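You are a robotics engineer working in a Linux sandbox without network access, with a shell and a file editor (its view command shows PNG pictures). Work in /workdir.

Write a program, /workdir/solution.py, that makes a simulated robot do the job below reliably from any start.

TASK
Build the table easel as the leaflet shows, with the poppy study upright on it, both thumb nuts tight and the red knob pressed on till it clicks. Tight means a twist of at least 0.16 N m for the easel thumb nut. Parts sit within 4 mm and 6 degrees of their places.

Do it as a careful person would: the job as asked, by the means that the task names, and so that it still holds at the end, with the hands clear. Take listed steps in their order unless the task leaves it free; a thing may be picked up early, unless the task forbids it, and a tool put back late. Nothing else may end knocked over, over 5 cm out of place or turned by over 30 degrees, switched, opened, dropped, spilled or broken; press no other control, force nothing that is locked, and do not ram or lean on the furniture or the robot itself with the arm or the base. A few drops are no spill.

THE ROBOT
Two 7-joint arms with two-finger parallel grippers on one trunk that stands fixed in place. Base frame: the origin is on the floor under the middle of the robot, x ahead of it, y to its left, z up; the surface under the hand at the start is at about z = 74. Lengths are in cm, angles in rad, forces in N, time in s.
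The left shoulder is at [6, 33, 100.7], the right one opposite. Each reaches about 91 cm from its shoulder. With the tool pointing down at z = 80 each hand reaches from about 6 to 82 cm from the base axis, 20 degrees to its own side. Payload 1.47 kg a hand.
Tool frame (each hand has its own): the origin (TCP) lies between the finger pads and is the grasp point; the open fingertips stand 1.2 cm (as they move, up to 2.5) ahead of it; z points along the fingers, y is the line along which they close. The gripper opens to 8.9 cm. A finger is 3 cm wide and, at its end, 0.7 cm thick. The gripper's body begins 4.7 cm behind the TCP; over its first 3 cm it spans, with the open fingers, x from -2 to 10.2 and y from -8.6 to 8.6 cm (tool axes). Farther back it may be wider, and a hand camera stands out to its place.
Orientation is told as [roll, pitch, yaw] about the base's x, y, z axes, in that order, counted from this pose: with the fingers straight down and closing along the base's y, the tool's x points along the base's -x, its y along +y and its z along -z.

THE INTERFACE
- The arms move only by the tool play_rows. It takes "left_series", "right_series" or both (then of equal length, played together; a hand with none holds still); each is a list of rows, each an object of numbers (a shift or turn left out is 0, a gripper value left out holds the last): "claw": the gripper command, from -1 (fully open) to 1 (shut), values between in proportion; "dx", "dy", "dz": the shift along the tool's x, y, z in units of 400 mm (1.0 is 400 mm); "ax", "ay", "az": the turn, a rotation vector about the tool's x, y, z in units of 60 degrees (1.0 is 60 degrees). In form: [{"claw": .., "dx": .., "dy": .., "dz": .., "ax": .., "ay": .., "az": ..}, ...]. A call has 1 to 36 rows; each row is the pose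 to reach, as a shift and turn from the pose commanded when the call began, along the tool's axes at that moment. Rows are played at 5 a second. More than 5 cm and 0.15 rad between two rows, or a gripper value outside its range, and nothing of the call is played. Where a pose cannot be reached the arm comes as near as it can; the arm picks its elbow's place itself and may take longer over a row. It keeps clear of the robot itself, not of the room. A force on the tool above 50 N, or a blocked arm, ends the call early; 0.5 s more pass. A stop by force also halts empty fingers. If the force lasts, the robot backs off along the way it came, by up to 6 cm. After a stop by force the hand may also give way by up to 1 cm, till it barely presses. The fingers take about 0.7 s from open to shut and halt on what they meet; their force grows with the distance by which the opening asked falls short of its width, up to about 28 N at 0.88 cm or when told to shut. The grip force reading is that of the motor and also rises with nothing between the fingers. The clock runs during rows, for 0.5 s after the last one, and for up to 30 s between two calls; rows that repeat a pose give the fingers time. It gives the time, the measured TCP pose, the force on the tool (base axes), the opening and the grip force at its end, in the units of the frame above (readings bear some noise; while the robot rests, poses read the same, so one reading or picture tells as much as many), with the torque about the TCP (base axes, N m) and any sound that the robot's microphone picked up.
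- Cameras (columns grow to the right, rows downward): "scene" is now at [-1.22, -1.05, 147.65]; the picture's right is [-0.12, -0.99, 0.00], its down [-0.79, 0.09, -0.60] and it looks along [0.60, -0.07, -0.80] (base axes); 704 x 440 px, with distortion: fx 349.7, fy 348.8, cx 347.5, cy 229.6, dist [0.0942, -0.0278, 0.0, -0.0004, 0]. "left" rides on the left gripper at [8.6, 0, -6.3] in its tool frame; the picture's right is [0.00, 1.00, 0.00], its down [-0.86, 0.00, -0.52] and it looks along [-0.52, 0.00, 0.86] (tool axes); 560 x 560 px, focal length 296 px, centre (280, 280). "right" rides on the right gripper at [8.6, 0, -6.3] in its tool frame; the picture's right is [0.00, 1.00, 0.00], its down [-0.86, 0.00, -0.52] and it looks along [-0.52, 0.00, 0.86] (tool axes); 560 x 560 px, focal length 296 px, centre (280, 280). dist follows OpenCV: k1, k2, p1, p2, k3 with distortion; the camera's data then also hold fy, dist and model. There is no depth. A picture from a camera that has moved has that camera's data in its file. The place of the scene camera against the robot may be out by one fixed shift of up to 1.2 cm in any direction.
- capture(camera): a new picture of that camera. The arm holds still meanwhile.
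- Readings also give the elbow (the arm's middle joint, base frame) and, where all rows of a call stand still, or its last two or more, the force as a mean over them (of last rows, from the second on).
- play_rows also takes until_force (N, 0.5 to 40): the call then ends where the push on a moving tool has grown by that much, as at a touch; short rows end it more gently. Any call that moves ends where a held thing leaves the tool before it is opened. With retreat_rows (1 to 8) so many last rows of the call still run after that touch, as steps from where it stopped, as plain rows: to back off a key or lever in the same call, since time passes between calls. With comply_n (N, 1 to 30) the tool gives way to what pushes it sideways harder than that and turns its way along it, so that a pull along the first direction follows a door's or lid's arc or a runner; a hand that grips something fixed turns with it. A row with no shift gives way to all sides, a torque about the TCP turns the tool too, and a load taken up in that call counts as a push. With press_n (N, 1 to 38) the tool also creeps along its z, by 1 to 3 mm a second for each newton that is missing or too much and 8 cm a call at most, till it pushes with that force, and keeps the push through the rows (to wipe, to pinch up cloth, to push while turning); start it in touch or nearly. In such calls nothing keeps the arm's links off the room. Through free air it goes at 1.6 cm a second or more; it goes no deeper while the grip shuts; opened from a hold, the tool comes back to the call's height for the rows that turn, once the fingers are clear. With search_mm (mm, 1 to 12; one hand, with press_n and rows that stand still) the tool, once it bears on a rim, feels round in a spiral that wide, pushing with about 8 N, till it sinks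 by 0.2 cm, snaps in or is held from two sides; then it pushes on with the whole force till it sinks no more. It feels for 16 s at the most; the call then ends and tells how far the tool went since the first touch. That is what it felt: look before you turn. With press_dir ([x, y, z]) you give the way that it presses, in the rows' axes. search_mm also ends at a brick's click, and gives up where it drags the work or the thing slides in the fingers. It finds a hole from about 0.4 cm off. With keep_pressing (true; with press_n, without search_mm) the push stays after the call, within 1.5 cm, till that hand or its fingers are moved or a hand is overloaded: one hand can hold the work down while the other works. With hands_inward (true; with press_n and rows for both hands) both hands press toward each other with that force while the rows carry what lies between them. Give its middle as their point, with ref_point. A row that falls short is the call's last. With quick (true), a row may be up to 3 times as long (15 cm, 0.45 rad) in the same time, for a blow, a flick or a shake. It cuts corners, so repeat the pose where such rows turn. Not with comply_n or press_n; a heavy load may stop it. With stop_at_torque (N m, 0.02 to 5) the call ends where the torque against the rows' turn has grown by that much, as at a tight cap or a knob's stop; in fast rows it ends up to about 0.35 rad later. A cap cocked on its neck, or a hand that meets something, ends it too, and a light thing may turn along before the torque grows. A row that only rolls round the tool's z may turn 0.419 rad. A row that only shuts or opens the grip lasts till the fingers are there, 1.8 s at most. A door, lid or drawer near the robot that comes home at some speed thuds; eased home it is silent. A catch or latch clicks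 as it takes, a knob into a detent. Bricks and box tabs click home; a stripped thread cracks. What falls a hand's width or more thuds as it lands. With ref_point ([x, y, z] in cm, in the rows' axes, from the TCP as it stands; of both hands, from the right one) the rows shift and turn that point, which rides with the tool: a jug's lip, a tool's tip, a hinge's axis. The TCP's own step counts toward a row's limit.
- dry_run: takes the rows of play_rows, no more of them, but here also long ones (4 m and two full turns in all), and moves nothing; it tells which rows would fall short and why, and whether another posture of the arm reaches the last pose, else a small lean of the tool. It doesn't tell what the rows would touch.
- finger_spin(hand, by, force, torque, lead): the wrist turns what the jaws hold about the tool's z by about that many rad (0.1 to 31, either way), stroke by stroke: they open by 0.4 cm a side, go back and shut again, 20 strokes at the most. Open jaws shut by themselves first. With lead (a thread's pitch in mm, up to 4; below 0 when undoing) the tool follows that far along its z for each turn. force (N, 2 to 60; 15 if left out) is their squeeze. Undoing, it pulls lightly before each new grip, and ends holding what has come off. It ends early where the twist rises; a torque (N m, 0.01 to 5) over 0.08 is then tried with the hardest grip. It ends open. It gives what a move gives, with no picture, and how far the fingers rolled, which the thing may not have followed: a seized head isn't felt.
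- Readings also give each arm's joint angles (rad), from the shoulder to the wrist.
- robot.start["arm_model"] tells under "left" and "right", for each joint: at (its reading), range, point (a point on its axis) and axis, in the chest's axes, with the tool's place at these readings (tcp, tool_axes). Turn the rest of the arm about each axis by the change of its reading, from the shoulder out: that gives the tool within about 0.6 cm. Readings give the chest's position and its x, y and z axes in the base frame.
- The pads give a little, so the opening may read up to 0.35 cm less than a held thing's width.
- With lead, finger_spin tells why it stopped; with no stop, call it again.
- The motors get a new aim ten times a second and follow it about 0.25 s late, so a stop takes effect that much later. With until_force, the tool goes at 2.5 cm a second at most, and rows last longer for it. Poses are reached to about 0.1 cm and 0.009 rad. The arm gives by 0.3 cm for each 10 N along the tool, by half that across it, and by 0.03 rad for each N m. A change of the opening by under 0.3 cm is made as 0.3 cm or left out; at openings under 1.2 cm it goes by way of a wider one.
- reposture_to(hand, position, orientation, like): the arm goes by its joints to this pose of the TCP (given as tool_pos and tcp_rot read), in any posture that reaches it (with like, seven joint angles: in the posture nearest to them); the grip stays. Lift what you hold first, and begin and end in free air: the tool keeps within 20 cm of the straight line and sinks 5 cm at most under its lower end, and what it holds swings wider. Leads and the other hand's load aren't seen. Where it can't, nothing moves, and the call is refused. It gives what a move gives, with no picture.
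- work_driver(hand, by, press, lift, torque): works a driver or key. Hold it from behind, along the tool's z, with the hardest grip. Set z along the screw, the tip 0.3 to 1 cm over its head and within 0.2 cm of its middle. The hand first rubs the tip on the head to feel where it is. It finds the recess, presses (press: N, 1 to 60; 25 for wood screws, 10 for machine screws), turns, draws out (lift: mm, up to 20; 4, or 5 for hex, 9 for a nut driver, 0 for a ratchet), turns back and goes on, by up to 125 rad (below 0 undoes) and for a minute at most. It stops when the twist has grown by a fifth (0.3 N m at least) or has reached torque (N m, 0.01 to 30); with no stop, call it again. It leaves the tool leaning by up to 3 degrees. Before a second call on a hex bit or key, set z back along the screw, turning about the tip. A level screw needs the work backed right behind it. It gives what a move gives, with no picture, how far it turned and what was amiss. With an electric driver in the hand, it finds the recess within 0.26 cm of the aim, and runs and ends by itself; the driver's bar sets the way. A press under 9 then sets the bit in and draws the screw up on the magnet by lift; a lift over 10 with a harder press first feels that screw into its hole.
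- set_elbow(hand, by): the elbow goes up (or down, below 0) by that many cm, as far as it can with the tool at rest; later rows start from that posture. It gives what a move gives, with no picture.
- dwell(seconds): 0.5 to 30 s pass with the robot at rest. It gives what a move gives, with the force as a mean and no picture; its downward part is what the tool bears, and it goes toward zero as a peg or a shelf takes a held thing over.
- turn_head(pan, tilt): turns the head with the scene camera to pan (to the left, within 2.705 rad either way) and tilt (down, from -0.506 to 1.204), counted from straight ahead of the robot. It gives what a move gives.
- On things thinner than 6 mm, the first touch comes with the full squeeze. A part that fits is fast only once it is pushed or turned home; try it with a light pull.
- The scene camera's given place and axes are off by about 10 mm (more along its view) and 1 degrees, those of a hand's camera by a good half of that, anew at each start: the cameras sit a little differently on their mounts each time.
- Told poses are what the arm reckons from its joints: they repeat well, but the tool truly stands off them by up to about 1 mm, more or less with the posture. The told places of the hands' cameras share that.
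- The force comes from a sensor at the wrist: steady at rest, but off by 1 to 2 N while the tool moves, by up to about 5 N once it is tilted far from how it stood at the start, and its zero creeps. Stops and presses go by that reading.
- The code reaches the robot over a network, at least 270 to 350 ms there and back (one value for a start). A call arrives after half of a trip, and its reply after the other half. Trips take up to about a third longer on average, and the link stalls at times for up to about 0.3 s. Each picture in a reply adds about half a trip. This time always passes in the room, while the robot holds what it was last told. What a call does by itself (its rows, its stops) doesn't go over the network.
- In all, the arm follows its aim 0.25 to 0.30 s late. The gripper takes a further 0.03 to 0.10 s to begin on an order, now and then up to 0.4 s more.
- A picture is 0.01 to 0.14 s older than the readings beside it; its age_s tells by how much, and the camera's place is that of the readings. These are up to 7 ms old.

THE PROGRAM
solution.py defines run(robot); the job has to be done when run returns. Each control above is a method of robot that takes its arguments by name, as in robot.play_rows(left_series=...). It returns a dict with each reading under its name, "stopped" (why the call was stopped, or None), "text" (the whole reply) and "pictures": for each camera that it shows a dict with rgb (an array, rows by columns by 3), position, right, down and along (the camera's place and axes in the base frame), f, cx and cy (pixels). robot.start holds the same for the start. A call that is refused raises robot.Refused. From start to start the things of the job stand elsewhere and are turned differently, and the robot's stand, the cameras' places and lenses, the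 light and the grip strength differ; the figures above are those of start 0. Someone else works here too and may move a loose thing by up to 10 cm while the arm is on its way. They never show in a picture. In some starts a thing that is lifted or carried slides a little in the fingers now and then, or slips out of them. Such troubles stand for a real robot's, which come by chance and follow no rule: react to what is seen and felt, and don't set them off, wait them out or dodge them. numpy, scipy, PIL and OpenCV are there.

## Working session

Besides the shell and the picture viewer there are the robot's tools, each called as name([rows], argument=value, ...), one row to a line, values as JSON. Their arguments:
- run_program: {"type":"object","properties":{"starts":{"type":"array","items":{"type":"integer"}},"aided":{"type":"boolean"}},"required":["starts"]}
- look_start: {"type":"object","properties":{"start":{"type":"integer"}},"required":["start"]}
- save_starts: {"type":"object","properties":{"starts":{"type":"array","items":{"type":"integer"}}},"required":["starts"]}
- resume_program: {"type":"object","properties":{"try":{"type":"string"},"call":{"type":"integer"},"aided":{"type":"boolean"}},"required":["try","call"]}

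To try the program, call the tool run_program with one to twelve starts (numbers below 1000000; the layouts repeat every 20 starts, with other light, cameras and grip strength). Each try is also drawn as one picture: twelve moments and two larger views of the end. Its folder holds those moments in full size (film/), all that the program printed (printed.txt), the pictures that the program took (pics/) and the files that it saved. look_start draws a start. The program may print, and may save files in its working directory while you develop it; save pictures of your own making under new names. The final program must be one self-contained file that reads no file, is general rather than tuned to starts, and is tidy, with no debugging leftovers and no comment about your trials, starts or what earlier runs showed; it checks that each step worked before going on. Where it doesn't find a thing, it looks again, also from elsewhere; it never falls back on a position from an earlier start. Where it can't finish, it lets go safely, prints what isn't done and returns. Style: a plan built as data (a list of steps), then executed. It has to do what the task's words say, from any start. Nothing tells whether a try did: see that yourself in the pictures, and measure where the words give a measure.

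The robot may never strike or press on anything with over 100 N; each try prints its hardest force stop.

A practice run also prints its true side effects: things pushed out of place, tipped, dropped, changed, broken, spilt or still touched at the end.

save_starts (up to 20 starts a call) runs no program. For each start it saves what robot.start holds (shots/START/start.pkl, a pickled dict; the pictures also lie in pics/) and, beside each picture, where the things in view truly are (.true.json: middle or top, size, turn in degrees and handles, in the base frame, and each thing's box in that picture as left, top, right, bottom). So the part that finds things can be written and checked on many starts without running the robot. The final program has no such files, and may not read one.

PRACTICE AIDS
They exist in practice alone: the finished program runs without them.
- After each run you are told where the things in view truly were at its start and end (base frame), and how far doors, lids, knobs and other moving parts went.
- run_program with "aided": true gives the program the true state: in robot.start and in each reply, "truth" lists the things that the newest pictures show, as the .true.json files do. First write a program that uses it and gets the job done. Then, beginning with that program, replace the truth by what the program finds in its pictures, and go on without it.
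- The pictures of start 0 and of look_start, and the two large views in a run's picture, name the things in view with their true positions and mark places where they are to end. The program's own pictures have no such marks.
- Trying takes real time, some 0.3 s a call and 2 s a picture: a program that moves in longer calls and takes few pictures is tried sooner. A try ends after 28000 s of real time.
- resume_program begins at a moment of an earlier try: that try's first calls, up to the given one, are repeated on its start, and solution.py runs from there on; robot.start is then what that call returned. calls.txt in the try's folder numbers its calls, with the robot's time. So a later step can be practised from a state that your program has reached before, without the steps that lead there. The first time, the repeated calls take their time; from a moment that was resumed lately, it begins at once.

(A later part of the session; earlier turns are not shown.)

```bash
cd /workdir && ./lg.sh 019_start44 "STEP red knob" 40 | cut -c1-150; grep -E "^ *605 " runs/019_start44/dbg.txt | sort -k12 | sed 's/  */ /g' | awk '{print}' | tail -32 | cut -c1-130; python3 x3.py 019_start44 589 9
```

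```text
 565 1206.8 ==== STEP red knob
 565 1206.8 relay knob
 565 1206.8 grasp knob left 4 6.440 [81.453 -1.884 76.742]
 568 1213.1 measured [[knob [53] 0.810]] 1.000 #140
 568 1213.1 off by [0.154 0.000]
 571 1218.0 still there 89 0.854 #141
 574 1221.4 measured [[knob [76] 0.800]] 1.000 #142
 574 1221.4 in hand [ 0.069 -0.02 -0.048 0. -0. 0. ]
 576 1224.5 measured [[knob [76] 0.790]] 1.000 #143
 576 1224.5 in hand [ 0.046 -0.016 -0.037 0.001 0.001 0. ]
 579 1231.5 left play_rows TOUCH 9 [0.7 0.6 0.1] opening 2.160
 581 1234.3 grasp knob right 0 0.150 [48.9 15. 77.243]
 585 1241.8 measured [[knob [62] 0.900]] 1.000 #144
 585 1241.8 off by [0.042 0.000]
 588 1247.5 still there 84 0.857 #145
 590 1250.9 right play_rows stopped in row 3 (right hand): the held thing left the tool; the commanded pose is now the measured one force [-0.1 0. 0.5
 590 1250.9 TROUBLE the knob slipped out of the fingers
 595 1255.5 measured [[base [0 64] 0.950]] 1.000 #146
 605 1274.3 found again: knob [50.642 15.205 75.436] [ 0.259 -0.83 -0.495] False
 605 1274.3 measured [[base [0 60 104 70 129] 0.840]] 1.000 #147
 605 1274.3 measured [[tray [0 0 14 2 30] 0.960]] 1.000 #148
 605 1274.3 relay knob
 605 1274.3 TROUBLE no hand can get at the knob
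 607 1274.3 measured [[base [137 0] 0.980]] 1.000 #149
 607 1274.3 relay knob
 607 1274.3 TROUBLE no hand can get at the knob
 609 1274.3 measured [[base [137 0] 0.990]] 1.000 #150
 609 1274.3 relay knob
 609 1274.3 TROUBLE no hand can get at the knob
 611 1274.3 measured [[base [137 0] 0.980]] 1.000 #151
 611 1274.3 relay knob
 611 1274.3 TROUBLE no hand can get at the knob
 611 1274.3 GAVE UP Traceback (most recent call last):
<run_path>.Impasse: no hand can get at the knob

 605 1274.3 knob [51.256 15.049 75.087] [0.041 0.051 0.998] False 0.658 0.510 0.500 145
 605 1274.3 knob [51.341 15.199 75.215] [-0.205 0.581 0.787] False 0.647 0.515 0.500 130
 605 1274.3 knob [51.422 14.817 74.803] [-0.509 0.153 0.847] False 0.658 0.521 0.500 144
 605 1274.3 knob [51.407 15.071 74.679] [-0.236 0.191 -0.953] False 0.687 0.537 0.500 145
 605 1274.3 knob [51.301 15.025 74.002] [-0. 0. 1.] True 0.369 0.542 0.500 146
 605 1274.3 knob [51.497 15.298 74.001] [-0. -0.99 0.14] True 0.431 0.543 0.500 89
 605 1274.3 knob [51.492 15.071 75.084] [0.275 0.357 0.893] False 0.629 0.551 0.500 146
 605 1274.3 knob [51.293 15.026 74.001] [-0. 0. 1.] True 0.369 0.553 0.500 145
 605 1274.3 knob [51.412 15.107 75.399] [-0.201 0.588 0.783] False 0.669 0.556 0.500 147
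 605 1274.3 knob [51.506 15.155 74.942] [-0.664 0.681 -0.308] False 0.647 0.564 0.500 117
 605 1274.3 knob [51.213 15.061 75.173] [-0.122 -0.008 0.992] False 0.687 0.568 0.500 148
 605 1274.3 knob [51.479 15.012 75.265] [-0.499 0.4 0.768] False 0.665 0.570 0.500 142
 605 1274.3 knob [51.431 15.249 74.932] [-0.093 0.361 0.928] False 0.669 0.582 0.500 146
 605 1274.3 knob [51.215 15.061 75.172] [-0.117 -0.042 0.992] False 0.669 0.588 0.500 149
 605 1274.3 knob [51.455 15.039 75.275] [-0.265 -0.435 -0.861] False 0.680 0.618 0.500 131
 605 1274.3 knob [51.295 15.048 74.854] [ 0.122 -0.526 -0.841] False 0.628 0.624 0.500 125
 605 1274.3 knob [51.522 15.189 75.124] [-0.173 0.721 -0.671] False 0.630 0.637 0.500 125
 605 1274.3 knob [51.409 15.33 75.071] [ 0.454 -0.813 -0.363] False 0.640 0.507 0.500 114
 605 1274.3 knob [51.519 15.021 74.884] [-0.583 0.676 -0.45 ] False 0.649 0.653 0.500 121
 605 1274.3 knob [51.33 15.137 75.015] [ 0.157 -0.53 -0.833] False 0.654 0.529 0.500 119
 605 1274.3 knob [51.366 15.062 75.102] [ 0.093 -0.992 0.083] False 0.657 0.661 0.500 100
 605 1274.3 knob [51.359 15.083 74.93 ] [-0.709 0.698 0.105] False 0.665 0.525 0.500 106
 605 1274.3 knob [51.537 15.028 74.916] [ 0.259 -0.83 -0.495] False 0.666 0.715 0.500 128
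 605 1274.3 knob [51.251 15.05 75.072] [0.021 0.004 1. ] False 0.680 0.524 0.500 143
 605 1274.3 knob [51.232 15.078 75.17 ] [0.022 0.112 0.993] False 0.680 0.568 0.500 146
 605 1274.3 knob [51.211 15.077 75.178] [-0.141 0.005 0.99 ] False 0.687 0.576 0.500 151
 605 1274.3 knob [51.448 15.079 75.272] [-0.039 -0.386 -0.922] False 0.670 0.696 0.500 138
 605 1274.3 knob [51.334 15.056 75.131] [-0.838 0.544 0.043] False 0.649 0.713 0.500 115
 605 1274.3 knob [51.295 15.073 74.872] [ 0.031 -0.51 -0.86 ] False 0.627 0.605 0.500 124
 605 1274.3 knob [51.505 15.029 75.046] [ 0.274 -0.917 -0.29 ] False 0.657 0.686 0.500 116
 605 1274.3 knob [51.334 15.004 74.92 ] [ 0.042 -0.408 -0.912] False 0.670 0.626 0.500 126
 605 1274.3 knob [51.536 14.959 74. ] [ 0. -0.99 0.139] True 0.431 0.400 0.500 90
[594, 595, 596, 597, 601, 603, 605, 606, 607]
```

```bash
cd /workdir && cat > crop.py <<'E'
"""crop.py run state x y z radius call... : crops round a world point"""
from rp import *
import rp,sys; rp.VERB[0]=0
def crops(r,p,rad,calls,size=340):
    ims=[];labs=[]
    for c in calls:
        v=r.view(c); px,d=v.project(np.array(p,float)); h=rad*v.f/d
        if not v.contains(px,-h/2) or d<2: continue
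        k=size/(2*h); M=np.array([[k,0,size/2-k*px[0]],[0,k,size/2-k*px[1]]])
        im=cv2.warpAffine(np.ascontiguousarray(v.rgb[...,::-1]),M,(size,size),flags=cv2.INTER_CUBIC); ims.append((255*(im/255.)**.8).astype(np.uint8)); labs.append(c)
    return ims,labs
if __name__=='__main__':
    a=sys.argv; r=Replay(a[1]); r.state(a[2]); calls=[int(x) for x in a[7:]]
    if len(calls)==2 and calls[1]<0: calls=r.captures(calls[0],-calls[1])
    ims,labs=crops(r,list(map(float,a[3:6])),float(a[6]),calls); tile(ims[:15],'v/s.png',1700,labs)
E
python3 crop.py 019_start44 top_clamp 51.4 15 75 3 590 -611
```

```text
(no output)
```

View /workdir/v/s.png

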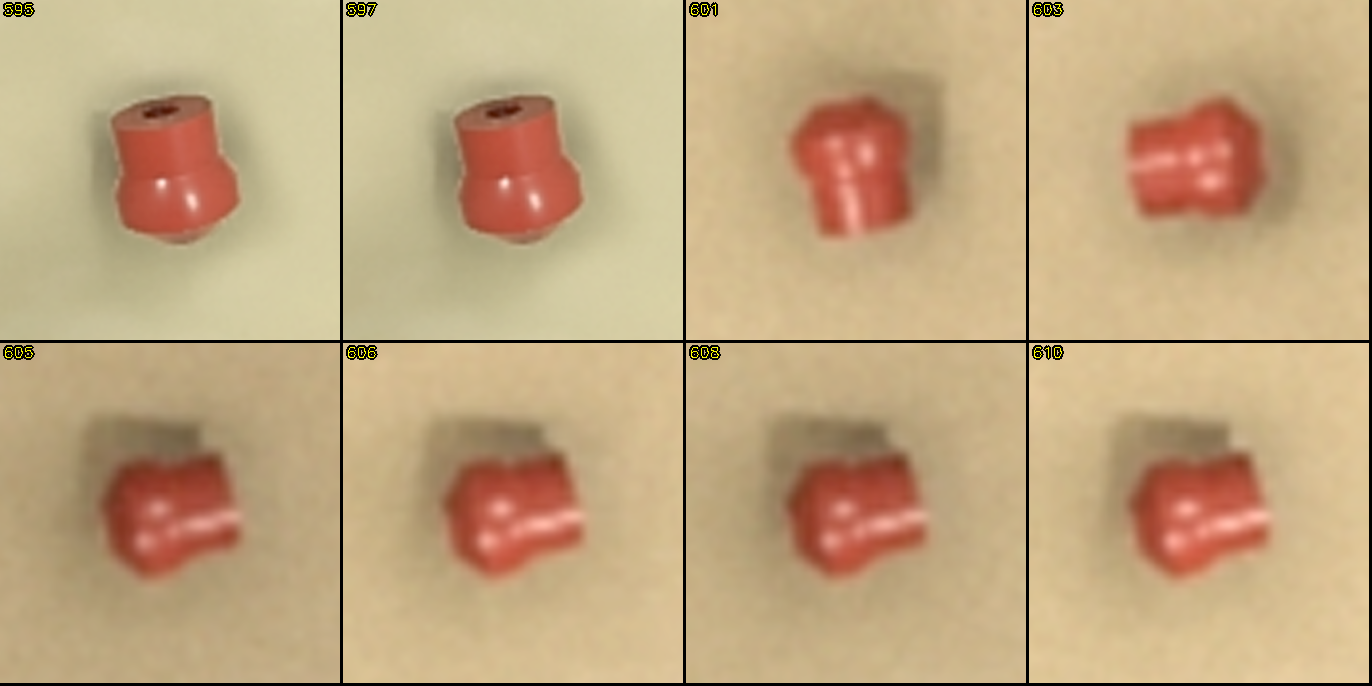

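```bash
cd /workdir && python3 - <<'E'
from ed import *
sub('src/b_shapes.py','''        self.flanks.append((lo * axis, hi * axis, radius))
''','''        self.flanks.append((lo * axis, hi * axis, radius, radius))
''')
between('src/b_shapes.py','        for a, b, radius in self.flanks:','        points, tangents = np.vstack(points)','''        for a, b, near, other in self.flanks:
            length = np.linalg.norm(b - a)
            axis = (b - a) / length
            height = (eye - a) @ axis
            out = eye - a - height * axis
            far, radius = np.linalg.norm(out), near + (other - near) * height / length
            if far > 1.2 * abs(radius):
                n = max(1, int(length * far / np.linalg.norm(eye - (a + b) / 2) ** 2 / spacing))
                for side in (-1, 1):
                    normal = (radius * out + side * np.sqrt(far ** 2 - radius ** 2)
                              * np.cross(axis, out)) / far ** 2
                    run = b - a + (other - near) * normal
                    points.append(a + near * normal + (np.arange(n)[:, None] + 0.5) / n * run)
                    tangents.append(np.tile(unit(run), (n, 1)))
''')
sub('src/b_shapes.py','''    def outline(self, eye, spacing):''','''    def lathe(self, *profile):
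        """A round outside about z, from (radius, height) pairs that go from bottom to top."""
        steps = np.diff([(0, profile[0][1]), *profile, (0, profile[-1][1])], axis=0)
        faces = unit(steps * (-1, 1))
        for k, (radius, height) in enumerate(profile):
            if np.cross(steps[k], steps[k + 1]) > 0.4 * np.prod(np.linalg.norm(steps[k:k + 2], axis=1)):
                self.ring(height * Z, Z, radius, faces=faces[k:k + 2])
        self.flanks += [(a * Z, b * Z, near, other) for (near, a), (other, b) in zip(profile, profile[1:])]
        return self

    def outline(self, eye, spacing):''')
E
cat > y4.py <<'E'
from rp import *
import rp; rp.VERB[0]=0
from scipy.optimize import minimize
def mk(p):
    r0,z1,r2,z2,r3,z3,r4,z4=p
    s=Shape().lathe((r0,0),(r0,z1),(r2,z2),(r3,z3),(r4,z4)).ring(0*Z,-Z,0.32,hole=True)
    for r,a,b in ((.6,.03,2.0),(.72,1.25,1.85),(.3,0.03,2.25)):
        for t in (0,PI/4): s.core+=Boxes.of(((-r,-r,a),(r,r,b))).at(turn(Z,t))
    return s
sets=[]
def add(run,state,calls,T=None,level=True):
    r=Replay(run); b=r.state(state); th=b.scene.every('knob')[0]
    sets.append(([r.view(c) for c in calls],th.T if T is None else T,level,b.scene.boxes([th],'core')))
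for s in (41,45,46,47):
    L=[l.split() for l in open(f'runs/019_start{s}/dbg.txt')]; i=[k for k,w in enumerate(L) if w[2:4]==['grasp','knob']][0]
    calls=[int(w[0]) for w in L[i:i+9] if w[2] in('measured','still')][:2]; add(f'019_start{s}','top_clamp',sorted(set(calls)))
r=Replay('019_start44'); b=r.state('top_clamp'); th=b.scene.every('knob')[0]
views=[r.view(c) for c in (595,601,603,605)]
p0=[.87,1.0,1.05,1.3,1.1,1.7,.5,2.3]; sh=mk(p0); best=(0,None)
rs=np.random.default_rng(0)
for k in range(60):
    yaw=rs.uniform(0,2*PI); g=Guess(shift(51.45,15.05,75.05)@turn(Z,yaw)@turn(X,PI/2+rs.uniform(-.2,.5)),.15,.15); off=shift(0,0,-1.3)
    seen=[Sighting(v,sh,[g,off],v.robot) for v in views]; fit(seen,[g],[(g,g.cov)]); seen=[Sighting(v,sh,[g,off],v.robot) for v in views]; fit(seen,[g])
    if support(seen)>best[0]: best=(support(seen),g.T@off)
print(best[0],best[1].round(2)); sets.append((views,best[1],False,Boxes()))
def cost(p,show=False):
    sh=mk(p); tot=0
    for views,T,level,cores in sets:
        g=Guess(T,(.2,.2,.03) if level else .2,.003 if level else .1); 
        seen=[Sighting(v,sh,[g],v.robot+cores) for v in views]; fit(seen,[g],[(g,g.cov)],reaches=(3,2,1.8))
        c=np.concatenate([s.trust*np.exp(-(s.miss/.8)**2) for s in seen]).mean(); tot+=c
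        if show: print(round(c,2),round(support(seen),2),g.T[:3,3].round(2),g.T[2,2].round(2))
    return -tot
cost(p0,True)
res=minimize(cost,p0,method='Nelder-Mead',options=dict(maxfev=500,initial_simplex=np.vstack([p0,p0+.07*np.eye(8)])))
print(res.x.round(2),res.fun); cost(res.x,True)
E
timeout 550 python3 y4.py
```

```text
0.6952849685168657 [[ 0.2  -0.02  0.98 50.32]
 [ 0.98  0.07 -0.2  15.27]
 [-0.06  1.    0.04 75.04]
 [ 0.    0.    0.    1.  ]]
0.54 0.77 [ 65.36 -20.17  74.  ] 1.0
0.5 0.82 [ 47.9  -47.02  73.98] 1.0
0.65 0.82 [ 32.27 -23.06  74.02] 1.0
0.5 0.72 [ 36.74 -39.07  74.02] 1.0
0.53 0.71 [50.32 15.27 75.05] 0.03
[0.89 0.96 1.03 1.35 1.09 1.77 0.49 2.29] -3.634004411347274
0.72 0.94 [ 65.36 -20.15  74.04] 1.0
0.78 0.93 [ 47.9  -47.02  73.99] 1.0
0.8 0.97 [ 32.24 -23.07  74.02] 1.0
0.68 0.91 [ 36.75 -39.09  74.04] 1.0
0.66 0.83 [50.34 15.27 74.91] 0.1
```

```bash
cd /workdir && python3 - <<'E'
from ed import *
between('src/b_shapes.py','    def rod(self','    def outline(self','''    def rod(self, radius, lo, hi, axis=Z, ends=(True, True)):
        """A cylinder about an axis through the origin."""
        for level, side in itertools.compress(((lo, -axis), (hi, axis)), ends):
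            self.ring(level * axis, side, radius)
        return self.cone((radius, lo), (radius, hi), axis)

    def cone(self, bottom, top, axis=Z):
        """A round flank between two pairs of radius and height."""
        (below, lo), (above, hi) = bottom, top
        self.flanks.append((lo * axis, hi * axis, below, above))
        upright, radius = SAME if axis[2] else turn(X, -PI / 2), (below + above) / 2
        for angle in np.arange(4) * PI / 4 if radius > 1.5 else (0, PI / 2):
            wide, narrow = radius * np.array((0.97, 0.4) if radius > 1.5 else (1.0, 0.65))
            self.hull += Boxes.of(((-wide, -narrow, lo), (wide, narrow, hi))).at(
                upright @ turn(Z, angle))
        inner = 0.68 * min(below, above)
        self.core += Boxes.of(((-inner, -inner, lo + 0.03), (inner, inner, hi - 0.03))).at(upright)
        return self

''')
between('src/f_parts.py','def knob_shape','def pin_shape','''def knob_shape():
    profile = (0.89, 0), (0.89, 0.96), (1.03, 1.35), (1.09, 1.77), (0.49, 2.29)
    shape = Shape().ring(0 * Z, -Z, 0.89).ring(0 * Z, -Z, 0.32, hole=True)
    shape.ring(1.77 * Z, Z, 1.09, faces=((0.75, 0.66), (-0.14, 1)))
    shape.ring(2.29 * Z, Z, 0.49, faces=((1, 0), (0.75, 0.66)))
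    for bottom, top in zip(profile, profile[1:]):
        shape.cone(bottom, top)
    return shape


''')
sub('src/f_parts.py','(SAME, turn(X, 0.14) @ ON_BACK), axis=Z','(SAME, turn(X, 0.11) @ ON_BACK), axis=Z')
E
cat > y5.py <<'E'
"""y5.py run state kind anyhow call... : finder on a replay"""
from rp import *
import rp,sys
from x1 import overlay
a=sys.argv; r=Replay(a[1]); b=r.state(a[2]); name,_,k=a[3].partition(':'); th=b.scene.every(name)[int(k or 0)]; out=[]
rp.LOG=lambda *a: out.append(a) if a[0]=='     ' else None
calls=[int(x) for x in a[5:]]
if len(calls)==2 and calls[1]<0: calls=r.captures(calls[0],-calls[1])
views=[r.view(c) for c in calls]; th.guess=None; t0=time.time()
ok=b.scene.find(th,views,bool(int(a[4]))); print(ok,round(time.time()-t0,1),len(out),calls)
for o in sorted(out,key=lambda o:-(o[6]+.6*o[5]+.4*o[7]))[:6]: print('  ',[np.round(x,2).tolist() if not isinstance(x,(str,bool)) else x for x in o[1:]])
if ok: print(th.T[:3,3].round(2),th.T[2,:3].round(2),th.level); tile(overlay(b,th,views,name),'v/s.png',1700)
E
python3 y5.py 019_start44 top_clamp knob 1 596 597 601 603 605; python3 y5.py 019_start44 top_clamp knob 1 596 597;  python3 y5.py 019_start44 top_clamp knob 0 596 597
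```

```text
True 0.4 9 [596, 597, 601, 603, 605]
   ['knob', [51.45, 15.04, 74.0], [-0.0, -0.99, 0.11], True, 0.3700000047683716, 0.85, 0.5, 98]
   ['knob', [51.45, 15.04, 74.0], [0.0, -0.99, 0.11], True, 0.3700000047683716, 0.83, 0.5, 104]
   ['knob', [51.27, 15.02, 74.0], [-0.0, 0.0, 1.0], True, 0.41999998688697815, 0.52, 0.5, 125]
   ['knob', [51.26, 15.01, 74.0], [-0.0, -0.99, 0.11], True, 0.3700000047683716, 0.54, 0.5, 104]
   ['knob', [51.31, 15.13, 74.0], [-0.0, -0.99, 0.11], True, 0.3700000047683716, 0.53, 0.5, 108]
   ['knob', [51.18, 14.79, 74.0], [-0.0, -0.99, 0.11], True, 0.3700000047683716, 0.51, 0.5, 101]
[50.34 15.26 74.9 ] [-0.   -0.99  0.11] True
True 0.2 9 [596, 597]
   ['knob', [51.45, 15.03, 74.0], [0.0, -0.99, 0.11], True, 0.36000001430511475, 0.84, 0.5, 44]
   ['knob', [51.42, 15.04, 74.0], [-0.0, -0.99, 0.11], True, 0.36000001430511475, 0.78, 0.5, 46]
   ['knob', [51.22, 15.01, 74.0], [-0.0, -0.99, 0.11], True, 0.36000001430511475, 0.59, 0.5, 43]
   ['knob', [51.33, 14.68, 74.0], [0.0, -0.99, 0.11], True, 0.36000001430511475, 0.58, 0.5, 31]
   ['knob', [51.54, 14.83, 74.0], [0.0, -0.99, 0.11], True, 0.36000001430511475, 0.55, 0.5, 31]
   ['knob', [51.19, 15.11, 74.0], [0.0, -0.99, 0.11], True, 0.36000001430511475, 0.54, 0.5, 42]
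[50.34 15.25 74.9 ] [ 0.   -0.99  0.11] True
False 0.1 2 [596, 597]
   ['knob', [51.22, 15.03, 74.0], [0.0, 0.0, 1.0], True, 0.38999998569488525, 0.54, 0.5, 52]
   ['knob', [51.27, 15.02, 74.0], [0.0, 0.0, 1.0], True, 0.38999998569488525, 0.47, 0.5, 51]
```

```bash
cd /workdir && python3 - <<'E'
import re,glob,numpy as np,collections
S=collections.defaultdict(lambda:collections.defaultdict(list))
for d in sorted(glob.glob('runs/019_*')):
    L=[l.split() for l in open(d+'/dbg.txt') if l.split() and l.split()[0].isdigit() and len(l.split())>2]; g=''; first=None
    for i,w in enumerate(L):
        if w[2]=='grasp': g=w[3]
        if w[2]=='measured':
            l=' '.join(w); sh=float(re.search(r'\] (\d\.\d+)\]',l).group(1)); first=max(first or 0,sh)
        elif w[2]=='off': S[g]['hover'].append(first); first=None
        elif w[2]=='in' and first is not None: S[g]['hand'].append(first); first=None
        elif w[2]=='seated': S[g]['seated'].append(first); first=None
        elif w[2]=='still': S[g]['still'].append(float(w[5]))
        elif w[2] not in('left','right'): first=None
for k,v in S.items(): print(f'{k:8s}',*[f"{n} n={len(x):3d} {np.percentile(x,[0,10,50]).round(2)}" for n,x in v.items()])
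E
```

```text
ledge    hover n= 19 [0.91 0.93 0.96] still n= 19 [0.86 0.88 0.92] hand n= 42 [0.8  0.86 0.92] seated n=  8 [0.88 0.89 0.94]
base     hover n= 21 [0.9  0.97 1.  ] still n= 21 [0.52 0.94 1.  ]
upright  hover n= 24 [0.89 0.89 0.95] still n= 24 [0.1  0.76 0.81] hand n= 71 [0.74 0.82 0.89] seated n= 22 [0.83 0.86 0.91]
brace    hover n= 40 [0.85 0.93 0.98] still n= 40 [0.8  0.89 0.94] hand n=109 [0.73 0.84 0.93] seated n= 25 [0.71 0.73 0.81]
pin      hover n= 23 [0.8  0.84 0.9 ] still n= 22 [0.68 0.73 0.79] hand n= 69 [0.62 0.76 0.86] seated n= 28 [0.35 0.56 0.8 ]
mast     hover n=  8 [0.87 0.88 0.91] still n=  8 [0.65 0.67 0.9 ] hand n= 56 [0.75 0.82 0.88] seated n=  8 [0.82 0.82 0.87]
rail     hover n= 10 [0.97 0.97 0.99] still n= 10 [0.93 0.94 0.97] hand n= 45 [0.78 0.88 0.94] seated n=  8 [0.82 0.83 0.88]
washer   hover n= 17 [0.88 0.89 0.93] still n= 17 [0.45 0.88 0.95] hand n= 45 [0.89 0.93 0.98] seated n= 15 [0.84 0.87 0.93]
nut      hover n= 15 [0.71 0.74 0.79] still n= 15 [0.06 0.83 0.86] hand n= 46 [0.66 0.72 0.74] seated n= 14 [0.76 0.77 0.8 ]
study    hover n=  5 [0.88 0.9  0.96] still n=  5 [0.91 0.92 0.95] hand n= 16 [0.69 0.8  0.92] seated n=  5 [0.86 0.88 0.92]
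clamp    hover n=  8 [0.86 0.9  0.94] still n=  8 [0.11 0.54 0.86] hand n= 19 [0.83 0.84 0.91] seated n=  5 [0.89 0.89 0.91]
knob     hover n=  6 [0.81 0.82 0.89] still n=  6 [0.64 0.71 0.84] hand n= 42 [0.21 0.26 0.41] seated n=  7 [0.67 0.68 0.73]
pot      hover n=  3 [0.9  0.92 0.98] still n=  3 [0.87 0.88 0.93] hand n=  9 [0.79 0.79 0.91] seated n=  3 [0.87 0.89 0.99]
beaker   hover n=  4 [0.87 0.89 0.96] still n=  4 [0.08 0.28 0.77] hand n=  9 [0.87 0.89 0.93] seated n=  3 [0.85 0.86 0.88]
```

```bash
cd /workdir && for a in "43 61" "44 534" "45 166" "46 635" "50 377" "51 381" "51 390"; do set -- $a; echo "== $a"; awk -v n=$2 '$1>=n-8 && $1<=n+1' runs/019_start$1/dbg.txt | grep -v "^ *[0-9]* *[0-9.]*       " | sed 's/stopped in row \([0-9]*\) ([a-z]* hand): the force on the tool changed by as much as was asked;.* force \[/TOUCH \1 [/; s/  */ /g' | sed -n '/grasp/,/missed/p' | cut -c1-120; done
```

```text
== 43 61
 56 108.7 grasp upright left 3 0.260 [44.658 26.078 76.987]
 57 113.7 left reposture_to None force [ 0.2 -0.1 -0.3] opening 8.850
 58 113.7 measured [[upright [163] 0.970]] 1.000 #10
 58 113.7 off by [0.079 0.003]
 59 115.4 left play_rows None force [ 0.4 0.4 -0.2] opening 2.960
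 60 118.3 left play_rows None force [ 0.3 0. -0.5] opening 2.960
 61 118.3 still there 200 0.100 #11
 61 118.3 missed
 62 120.3 grasp upright left 0 0.020 [42.663 26.195 76.978]
== 44 534
 527 1150.3 grasp clamp right 6 0.060 [51.9 15. 76.664]
 528 1152.9 left reposture_to None force [ 0.8 1.1 -0.4] opening 5.120
 529 1155.1 right reposture_to None force [-0.6 -0.7 -0.5] opening 8.830
 530 1156.7 right reposture_to None force [-0.9 0.5 0.5] opening 8.830
 531 1156.7 measured [[clamp [122] 0.960]] 1.000 #129
 531 1156.7 off by [0.204 0.007]
 532 1159.6 right play_rows None force [-0.4 -0.2 0.2] opening 5.040
 533 1162.4 right play_rows None force [-0.2 0.2 0.1] opening 5.040
 534 1162.4 still there 184 0.111 #130
 534 1162.4 missed
 535 1164.5 grasp clamp right 12 0.470 [51.698 14.973 76.653]
== 45 166
 160 262.2 grasp pin left 0 0.890 [ 26.718 -19.193 77.601]
 161 266.3 right reposture_to None force [0.4 0. 0.2] opening 8.870
 162 268.3 left reposture_to None force [0.1 0. 0.4] opening 8.870
 163 271.6 left reposture_to None force [ 0.1 0.3 -0.1] opening 8.870
 164 271.6 measured [[pin [47] 0.940]] 1.000 #39
 164 271.6 off by [0.009 0.001]
 165 273.7 left play_rows None force [0.2 0.1 0.2] opening 1.800
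 166 275.6 left play_rows None force [0.2 0. 0.1] opening 1.800
 166 275.6 missed
 167 276.8 grasp pin left 0 0.610 [ 26.432 -15.404 77.599]
== 46 635
 630 1351.3 grasp beaker right 1 0.400 [ 50.13 -49.366 79.411]
 631 1354.6 right reposture_to None force [-0.5 0.5 -1.3] opening 8.870
 632 1354.6 measured [[beaker [103] 1.000]] 1.000 #169
 632 1354.6 off by [0.155 0.001]
 633 1356.4 right play_rows None force [-0.3 0.3 -1.1] opening 5.000
 634 1359.3 right play_rows None force [ 0. 0.3 -0.9] opening 5.000
 635 1359.3 still there 193 0.083 #170
 635 1359.3 missed
 636 1361.4 grasp beaker right 2 0.660 [ 49.774 -47.141 79.409]
== 50 377
 371 649.3 grasp nut right 0 0.550 [ 40.67 -47.196 76.789]
 372 653.6 right reposture_to None force [-0.2 0. -0.2] opening 8.830
 373 655.4 right reposture_to None force [-0.1 -0.3 0. ] opening 8.830
 374 655.4 measured [[nut [52] 0.790]] 1.000 #104
 374 655.4 off by [0.155 0.000]
 375 657.1 right play_rows None force [-0.2 -0.3 -0.1] opening 3.770
 376 659.9 right play_rows None force [-0.2 -0.2 -0.1] opening 3.770
 377 659.9 still there 75 0.059 #105
 377 659.9 missed
 378 661.9 grasp nut right 0 0.800 [ 62.515 -41.327 76.79 ]
== 51 381
 374 661.7 grasp washer right 1 4.640 [ 35.788 -35.36 78.137]
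 375 665.9 right reposture_to None force [ 0. -0.1 0.2] opening 8.880
 376 665.9 measured [[washer [45] 0.930]] 1.000 #110
 376 665.9 off by [0.109 0.000]
 377 668.1 right play_rows None force [ 0.1 -0.1 0.3] opening 2.760
 378 671.0 right play_rows None force [ 0. -0.3 0.2] opening 2.760
 379 671.0 still there 58 0.938 #111
 380 672.8 right play_rows None force [-0.3 -0.5 2.4] opening 0.000
 381 674.1 right play_rows None force [-0.3 0.1 0. ] opening 2.800
 381 674.1 missed
 382 675.6 grasp washer right 1 5.630 [ 35.766 -35.254 78.141]
== 51 390
 382 675.6 grasp washer right 1 5.630 [ 35.766 -35.254 78.141]
 383 677.1 right play_rows None force [-0.2 -0.2 0.2] opening 8.830
 384 678.2 right reposture_to None force [-0.2 -0.3 0.3] opening 8.830
 385 678.2 measured [[washer [45] 0.930]] 1.000 #112
 385 678.2 off by [0.268 0.000]
 386 680.4 right play_rows None force [ 0.2 0. -0.1] opening 2.840
 387 683.3 right play_rows None force [0. 0.1 0.2] opening 2.840
 388 683.3 still there 58 0.897 #113
 389 685.5 right play_rows None force [-0.1 -0.2 2.6] opening 0.000
 390 686.8 right play_rows None force [-0.1 -0.2 0.3] opening 2.800
 390 686.8 missed
```

```bash
cd /workdir && cat > y6.py <<'E'
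from rp import *
r=Replay('019_start51'); b=r.state('right_washer'); sc=b.scene
th=[t for t in sc.loose() if t.kind.name=='washer'][0]; print(th.T.round(2)); tray=sc.every('tray')[0]; print((inv(tray.T)@th.T).round(2))
g=th.kind.grips[0]; hand=hand_boxes(g.width+2*g.play)+hand_boxes(g.width)[:4]
tools=np.array([th.T@T@g.T for T in th.kind.turns[:16]])
for t in sc.known([th]):
    gp=hand.gaps(tools,t.shape.hull.at(t.T))
    if gp.min()<.5: print(t.kind.name,t.T[:3,3].round(1),gp.round(2))
print([(s.arm.side,th.kind.grips.index(s.grip),round(s.cost,2)) for s in b.picks(th,b.wishes(th.kind))][:8])
step=[s for s in PLAN if s.name=='left washer'][0]
print([(s.arm.side,th.kind.grips.index(s.grip),round(s.cost,2)) for s in b.seatings(step,b.wishes(th.kind),sc.base.T,sc.boxes([th]))][:8])
E
python3 y6.py;  ./lg.sh 019_start51 "STEP left washer" 12
```

```text
[[  0.23   0.97  -0.    35.79]
 [ -0.97   0.23   0.   -35.36]
 [  0.     0.     1.    75.52]
 [  0.     0.     0.     1.  ]]
[[ 1.    0.    0.    5.66]
 [-0.    1.    0.    0.07]
 [-0.   -0.    1.    1.49]
 [ 0.    0.    0.    1.  ]]
tray [ 34.4 -29.9  74. ] [-0.21 -0.21 -0.21 -0.13  0.46 -0.13 -0.21 -0.21 -0.21 -0.21 -0.21 -0.13  0.46 -0.13 -0.21 -0.21]
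[('right', 0, np.float64(1.65)), ('right', 0, np.float64(2.11)), ('right', 1, np.float64(4.64)), ('right', 1, np.float64(5.1))]
[('left', 1, np.float64(3.71)), ('left', 1, np.float64(3.71)), ('left', 1, np.float64(3.71)), ('left', 1, np.float64(3.71)), ('left', 1, np.float64(3.72)), ('left', 1, np.float64(3.73)), ('right', 1, np.float64(3.73)), ('right', 1, np.float64(3.74))]
 374 661.7 ==== STEP left washer
 374 661.7 grasp washer right 1 4.640 [ 35.788 -35.36 78.137]
 376 665.9 measured [[washer [45] 0.930]] 1.000 #110
 376 665.9 off by [0.109 0.000]
 379 671.0 still there 58 0.938 #111
 381 674.1 missed
 382 675.6 grasp washer right 1 5.630 [ 35.766 -35.254 78.141]
 385 678.2 measured [[washer [45] 0.930]] 1.000 #112
 385 678.2 off by [0.268 0.000]
 388 683.3 still there 58 0.897 #113
 390 686.8 missed
 398 706.2 relay washer
```

```bash
cd /workdir && ./lg.sh 019_start49 "STEP right brace" 100 | grep -v "play_rows\|measured" | cut -c1-120 | head -70
```

```text
 145 251.1 ==== STEP right brace
 145 251.1 relay brace
 145 251.1 grasp brace left 4 6.290 [72.363 10.566 78.024]
 147 256.7 off by [0.055 0.004]
 150 261.7 still there 98 0.904 #50
 153 264.9 in hand [-0.062 0.021 -0.01 -0.002 -0.005 0.001]
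 155 268.2 in hand [-0.079 0.021 -0.005 -0. 0.001 0.001]
 160 278.1 grasp brace left 0 0.080 [54.9 19.914 79.167]
 163 281.4 off by [0.086 0.006]
 166 286.4 still there 89 0.978 #54
 169 289.6 in hand [-0.042 -0.051 -0.029 -0.001 -0.003 -0.002]
 169 289.6 seating left 0.870 [0 1.800 5]
 171 295.1 viewpoints 73 31 [1.394 1.545 1.697]
 175 299.2 in hand [ 0.057 -0.008 0.201 0.007 -0.025 -0.012]
 175 299.2 line up [[0.085 1.594 2.720]] [-0.023 0.011 0.002]
 176 302.9 pushed -0.470 of -0.450
 178 302.9 in hand [ 0.022 -0.025 0.215 -0.004 -0.006 -0.01 ]
 178 302.9 line up [[0.065 -0.023 0.520]] [ 0.014 -0.008 0.003]
 179 307.4 pushed 0.590 of 0.600
 180 309.1 pushed 1.420 of 1.500
 181 311.4 pushed 1.610 of 2.400
 183 315.1 pushed 1.650 of 2.400
 185 318.3 pushed 1.500 of 2.400
 187 321.9 pushed 1.590 of 2.400
 189 325.6 pushed 1.620 of 2.400
 191 328.4 pushed 1.350 of 2.400
 193 331.4 pushed 1.070 of 2.400
 195 335.2 pushed 0.960 of 2.400
 197 338.5 pushed 0.810 of 2.400
 199 344.1 pushed 1.520 of 2.400
 201 346.7 pushed 1.150 of 2.400
 201 346.7 TROUBLE in put_in the brace is stuck on its way
 202 349.4 pushed 0.040 of 0
 203 350.8 TROUBLE the brace is stuck on its way
 207 353.6 seating left 0.260 [0 1.800 5]
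 208 356.0 viewpoints 69 31 [0.826 1.441 1.449]
 210 356.0 in hand [ 0.095 -0.009 0.212 0.001 -0.025 -0.01 ]
 210 356.0 line up [[0.079 1.685 2.953]] [-0.023 0.009 -0.002]
 211 359.9 pushed -0.470 of -0.450
 213 359.9 in hand [ 0.103 -0.02 0.171 -0.01 -0.007 -0.006]
 213 359.9 line up [[0.019 0.011 0.453]] [ 0.013 -0.01 -0.003]
 214 363.4 pushed -0.200 of 0.600
 215 375.6 felt [ 0.259 -0.02 -0.407]
 216 377.2 pushed 0.410 of 1.500
 218 379.9 pushed 0.250 of 1.500
 220 382.6 pushed 0.180 of 1.500
 222 385.6 pushed 0.380 of 1.500
 224 388.3 pushed 0.420 of 1.500
 226 390.9 pushed 0.270 of 1.500
 228 393.7 pushed 0.180 of 1.500
 230 396.6 pushed 0.280 of 1.500
 232 399.6 pushed 0.400 of 1.500
 234 402.4 pushed 0.440 of 1.500
 236 404.9 pushed 0.280 of 1.500
 236 404.9 TROUBLE in put_in the brace is stuck on its way
 237 407.4 pushed -0.060 of 0
 238 408.9 TROUBLE the brace is stuck on its way
 242 411.8 seating left 0.280 [0 1.800 5]
 244 417.2 viewpoints 69 31 [1.593 1.71 1.766]
 247 420.4 in hand [ 0.067 -0.029 0.248 0.012 -0.118 -0.001]
 247 420.4 line up [[-0.049 1.243 2.979]] [-0.114 0.02 -0.009]
 248 424.3 pushed -0.510 of -0.450
```

```bash
cd /workdir && python3 - <<'E'
s=open('st.py').read()
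a=s.index("        elif t.startswith('bounds')"); b=s.index("    for k,o in out.items()")
s=s[:a]+"""        elif t.startswith('TROUBLE in'): o.append('!'+t[18:48])
        elif t.startswith('seated'): o.append('S'+' '.join(f'{float(x):.2f}' for x in re.findall(r'-?\\d+\\.\\d*(?:e-?\\d+)?',t)[:7]))
"""+s[b:]
open('st.py','w').write(s)
E
python3 st.py 019 brace 260 | sed 's/0\.\([0-9]\)/.\1/g'
```

```text
40 right b G:bral8 G:bral13 G:bral0 L1 p-.39/-.45 L1 p.10/.60 F[ .274 1.002 -1.967] p1.98/2.40 left.02 S.03 .22 -.21 -.02 .00 .01 .72 S-.01 .08 .01 -.01 .01 -.00 .71 S-.01 .08 .01 -.01 .01 -.00 .74
40 left br G:bral5 G:bral0 L1 p-.48/-.45 L1 p.06/.60 F[-.028 .066 -1.921] p1.92/2.40 left.08 S.00 .02 -.01 -.00 .00 .01 .78
41 right b G:bral0 L1 p-.53/-.45 L1 p-.48/-.45 L1 p.08/.60 F[ .105 -.088 -2.095] p2.10/2.40 left-.10 S-.00 .00 -.01 -.00 .01 .02 .78
41 left br G:bral4 G:bral0 L1 p-.46/-.45 L1 p.03/.60 F[ .044 .122 -1.985] p1.99/2.40 left.01 S-.01 -.01 .02 -.01 -.00 .01 .84
43 right b G:bral0 L1 p-.49/-.45 L1 p-.14/.60 F[-.042 .211 -1.83 ] p1.83/2.40 left.17 S.01 .01 .02 -.01 .00 -.00 .85
43 left br G:bral4 G:bral0 L1 p-.44/-.45 L1 p.14/.60 p.62/.70 p1.50/1.50 p1.98/2.40 left.02 S-.02 .01 .02 -.01 -.00 .02 .83
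44 right b G:brar4 G:bral0 !!the brace slipped out of the f G:bral0 L1 p-.44/-.45 L1 p.57/.60 p1.51/1.50 p1.94/2.40 left.06 S.01 .01 .02 -.02 .00 .00 .81
44 left br G:bral4 G:bral0 L1 p-.43/-.45 L1 p.04/.60 F[-.123 -.042 -1.97 ] p1.97/2.40 left.03 S-.01 -.00 .01 -.01 .00 .01 .85
45 right b G:bral0 L1 p-.41/-.45 L1 p-.41/-.45 L1 p.10/.60 p.63/.70 p1.47/1.50 p1.96/2.40 left.04 S.00 .03 .03 -.01 .01 .02 .90
45 left br G:bral4 G:bral0 L1 p-.44/-.45 L1 p.60/.60 p1.50/1.50 p1.99/2.40 left.01 S-.01 .01 .02 -.01 .00 .02 .80
46 right b G:brar5 G:bral0 G:bral14 G:bral0 L1 p-.42/-.45 L1 p.61/.60 p1.48/1.50 p1.96/2.40 left.04 S-.01 .02 .03 -.01 .01 .01 .88
46 left br G:bral4 G:bral0 L1 p-.41/-.45 L1 p-.47/-.45 L1 p.14/.60 p.17/.70 F[-.049 .868 -2.052] p2.03/2.40 left-.03 S-.02 .05 .09 -.02 .01 .02 .79
47 right b G:bral0 L1 p-.41/-.45 L1 p.61/.60 p1.53/1.50 p1.99/2.40 left.01 S-.00 .02 -.01 -.01 .00 -.00 .81
47 left br G:bral4 G:bral0 L1 p-.45/-.45 L1 p-.47/-.45 L1 p-.52/-.45 L1 p.11/.60 p.09/.70 F[-.037 .062 -1.971] p1.97/2.40 left.03 S.00 .01 .02 -.01 -.00 .01 .85
48 right b G:bral0 !the right arm was stopped on i p-.01/.00 !!the right arm was stopped on i L1 p-.44/-.45 L1 p.57/.60 p1.46/1.50 p1.93/2.40 left.07 S-.00 -.01 .03 -.01 -.01 -.00 .83
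48 left br G:bral4 G:bral0 L1 p-.43/-.45 L1 p-.41/.60 F[-.017 .083 -1.971] p1.98/2.40 left.02 S-.00 -.01 -.01 -.01 -.00 .01 .77
49 right b G:bral4 G:bral0 L1 p-.47/-.45 L1 p.59/.60 p1.42/1.50 p1.61/2.40 p1.65/2.40 p1.50/2.40 p1.59/2.40 p1.62/2.40 p1.35/2.40 p1.07/2.40 p.96/2.40 p.81/2.40 p1.52/2.40 p1.15/2.40 !the brace is stuck on its way p.04/.00 !!the brace is stuck on its way L1 p-.4
49 left br G:bral4 G:bral13 G:bral0 L1 p-.51/-.45 L1 p.53/.60 p1.46/1.50 p2.01/2.40 left-.01 S-.01 .01 .00 -.01 .00 .01 .73 S-.00 .00 .01 -.01 -.00 .01 .80
50 right b G:bral0 L1 p-.43/-.45 L1 p.09/.60 F[ .022 .039 -1.914] p1.91/2.40 left.09 S.03 .03 .01 -.01 .00 -.00 .79
50 left br G:bral4 G:bral0 L1 p-.45/-.45 L1 p.58/.60 p1.50/1.50 p1.97/2.40 left.03 S.00 .03 .01 -.01 -.00 .01 .86
51 right b G:bral0 L1 p-.47/-.45 L1 p.56/.60 p1.50/1.50 p1.98/2.40 left.02 S.00 -.01 .01 -.01 .01 .01 .85
51 left br G:bral0 !the right arm was stopped on i p.03/.00 !!the right arm was stopped on i L1 p-.46/-.45 L1 p.64/.60 p1.49/1.50 p1.96/2.40 left.04 S-.00 .02 .03 -.01 .00 .01 .79
```

```bash
cd /workdir && grep -E "^ *(169|175|178|207|210|213|247|250|25[0-9]) " runs/019_start49/dbg.txt | grep -E "measured|hand|line|push|felt|seated" | sed 's/  */ /g' | cut -c1-150; python3 sh.py 019_start49 55 57 59 -s 3 -b 180
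```

```text
 169 289.6 measured [[brace [51] 0.930]] 1.000 #55
 169 289.6 in hand [-0.042 -0.051 -0.029 -0.001 -0.003 -0.002]
 175 299.2 measured [[brace [48 81] 0.760] [base [233 264] 0.960]] 1.000 #56
 175 299.2 in hand [ 0.057 -0.008 0.201 0.007 -0.025 -0.012]
 175 299.2 line up [[0.085 1.594 2.720]] [-0.023 0.011 0.002]
 178 302.9 measured [[brace [51 33] 0.770] [base [221 241] 0.940]] 1.000 #57
 178 302.9 in hand [ 0.022 -0.025 0.215 -0.004 -0.006 -0.01 ]
 178 302.9 line up [[0.065 -0.023 0.520]] [ 0.014 -0.008 0.003]
 207 353.6 measured [[base [257 264] 0.980]] 1.000 #58
 210 356.0 measured [[brace [51 77] 0.810] [base [237 266] 0.970]] 1.000 #59
 210 356.0 in hand [ 0.095 -0.009 0.212 0.001 -0.025 -0.01 ]
 210 356.0 line up [[0.079 1.685 2.953]] [-0.023 0.009 -0.002]
 213 359.9 measured [[brace [50 31] 0.780] [base [221 239] 0.950]] 1.000 #60
 213 359.9 in hand [ 0.103 -0.02 0.171 -0.01 -0.007 -0.006]
 213 359.9 line up [[0.019 0.011 0.453]] [ 0.013 -0.01 -0.003]
 247 420.4 measured [[brace [51 78] 0.520] [base [240 286] 0.970]] 1.000 #62
 247 420.4 measured [[brace [50 80] 0.870] [base [240 286] 0.980]] 3.000 #63
 247 420.4 in hand [ 0.067 -0.029 0.248 0.012 -0.118 -0.001]
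 247 420.4 line up [[-0.049 1.243 2.979]] [-0.114 0.02 -0.009]
 250 424.3 measured [[brace [46 29] 0.850] [base [222 256] 0.970]] 1.000 #64
 250 424.3 in hand [-0.004 -0.05 0.084 0.003 -0.007 -0. ]
 250 424.3 line up [[0.058 -0.071 0.460]] [-0.008 -0.013 0. ]
 251 428.7 pushed 0.540 of 0.600
 252 430.3 pushed 1.510 of 1.500
 253 433.1 left play_rows stopped in row 10 (left hand): the force on the tool changed by as much as was asked; the commanded pose now lies on the row
 253 433.1 pushed 1.940 of 2.400
 258 437.3 measured [[brace [53 34] 0.940] [base [260 271] 0.970]] 1.000 #65
 258 437.3 seated right brace [ 0.006 -0.005 0.03 -0.023 0.007 0.013] share 0.938 0.500 True
```

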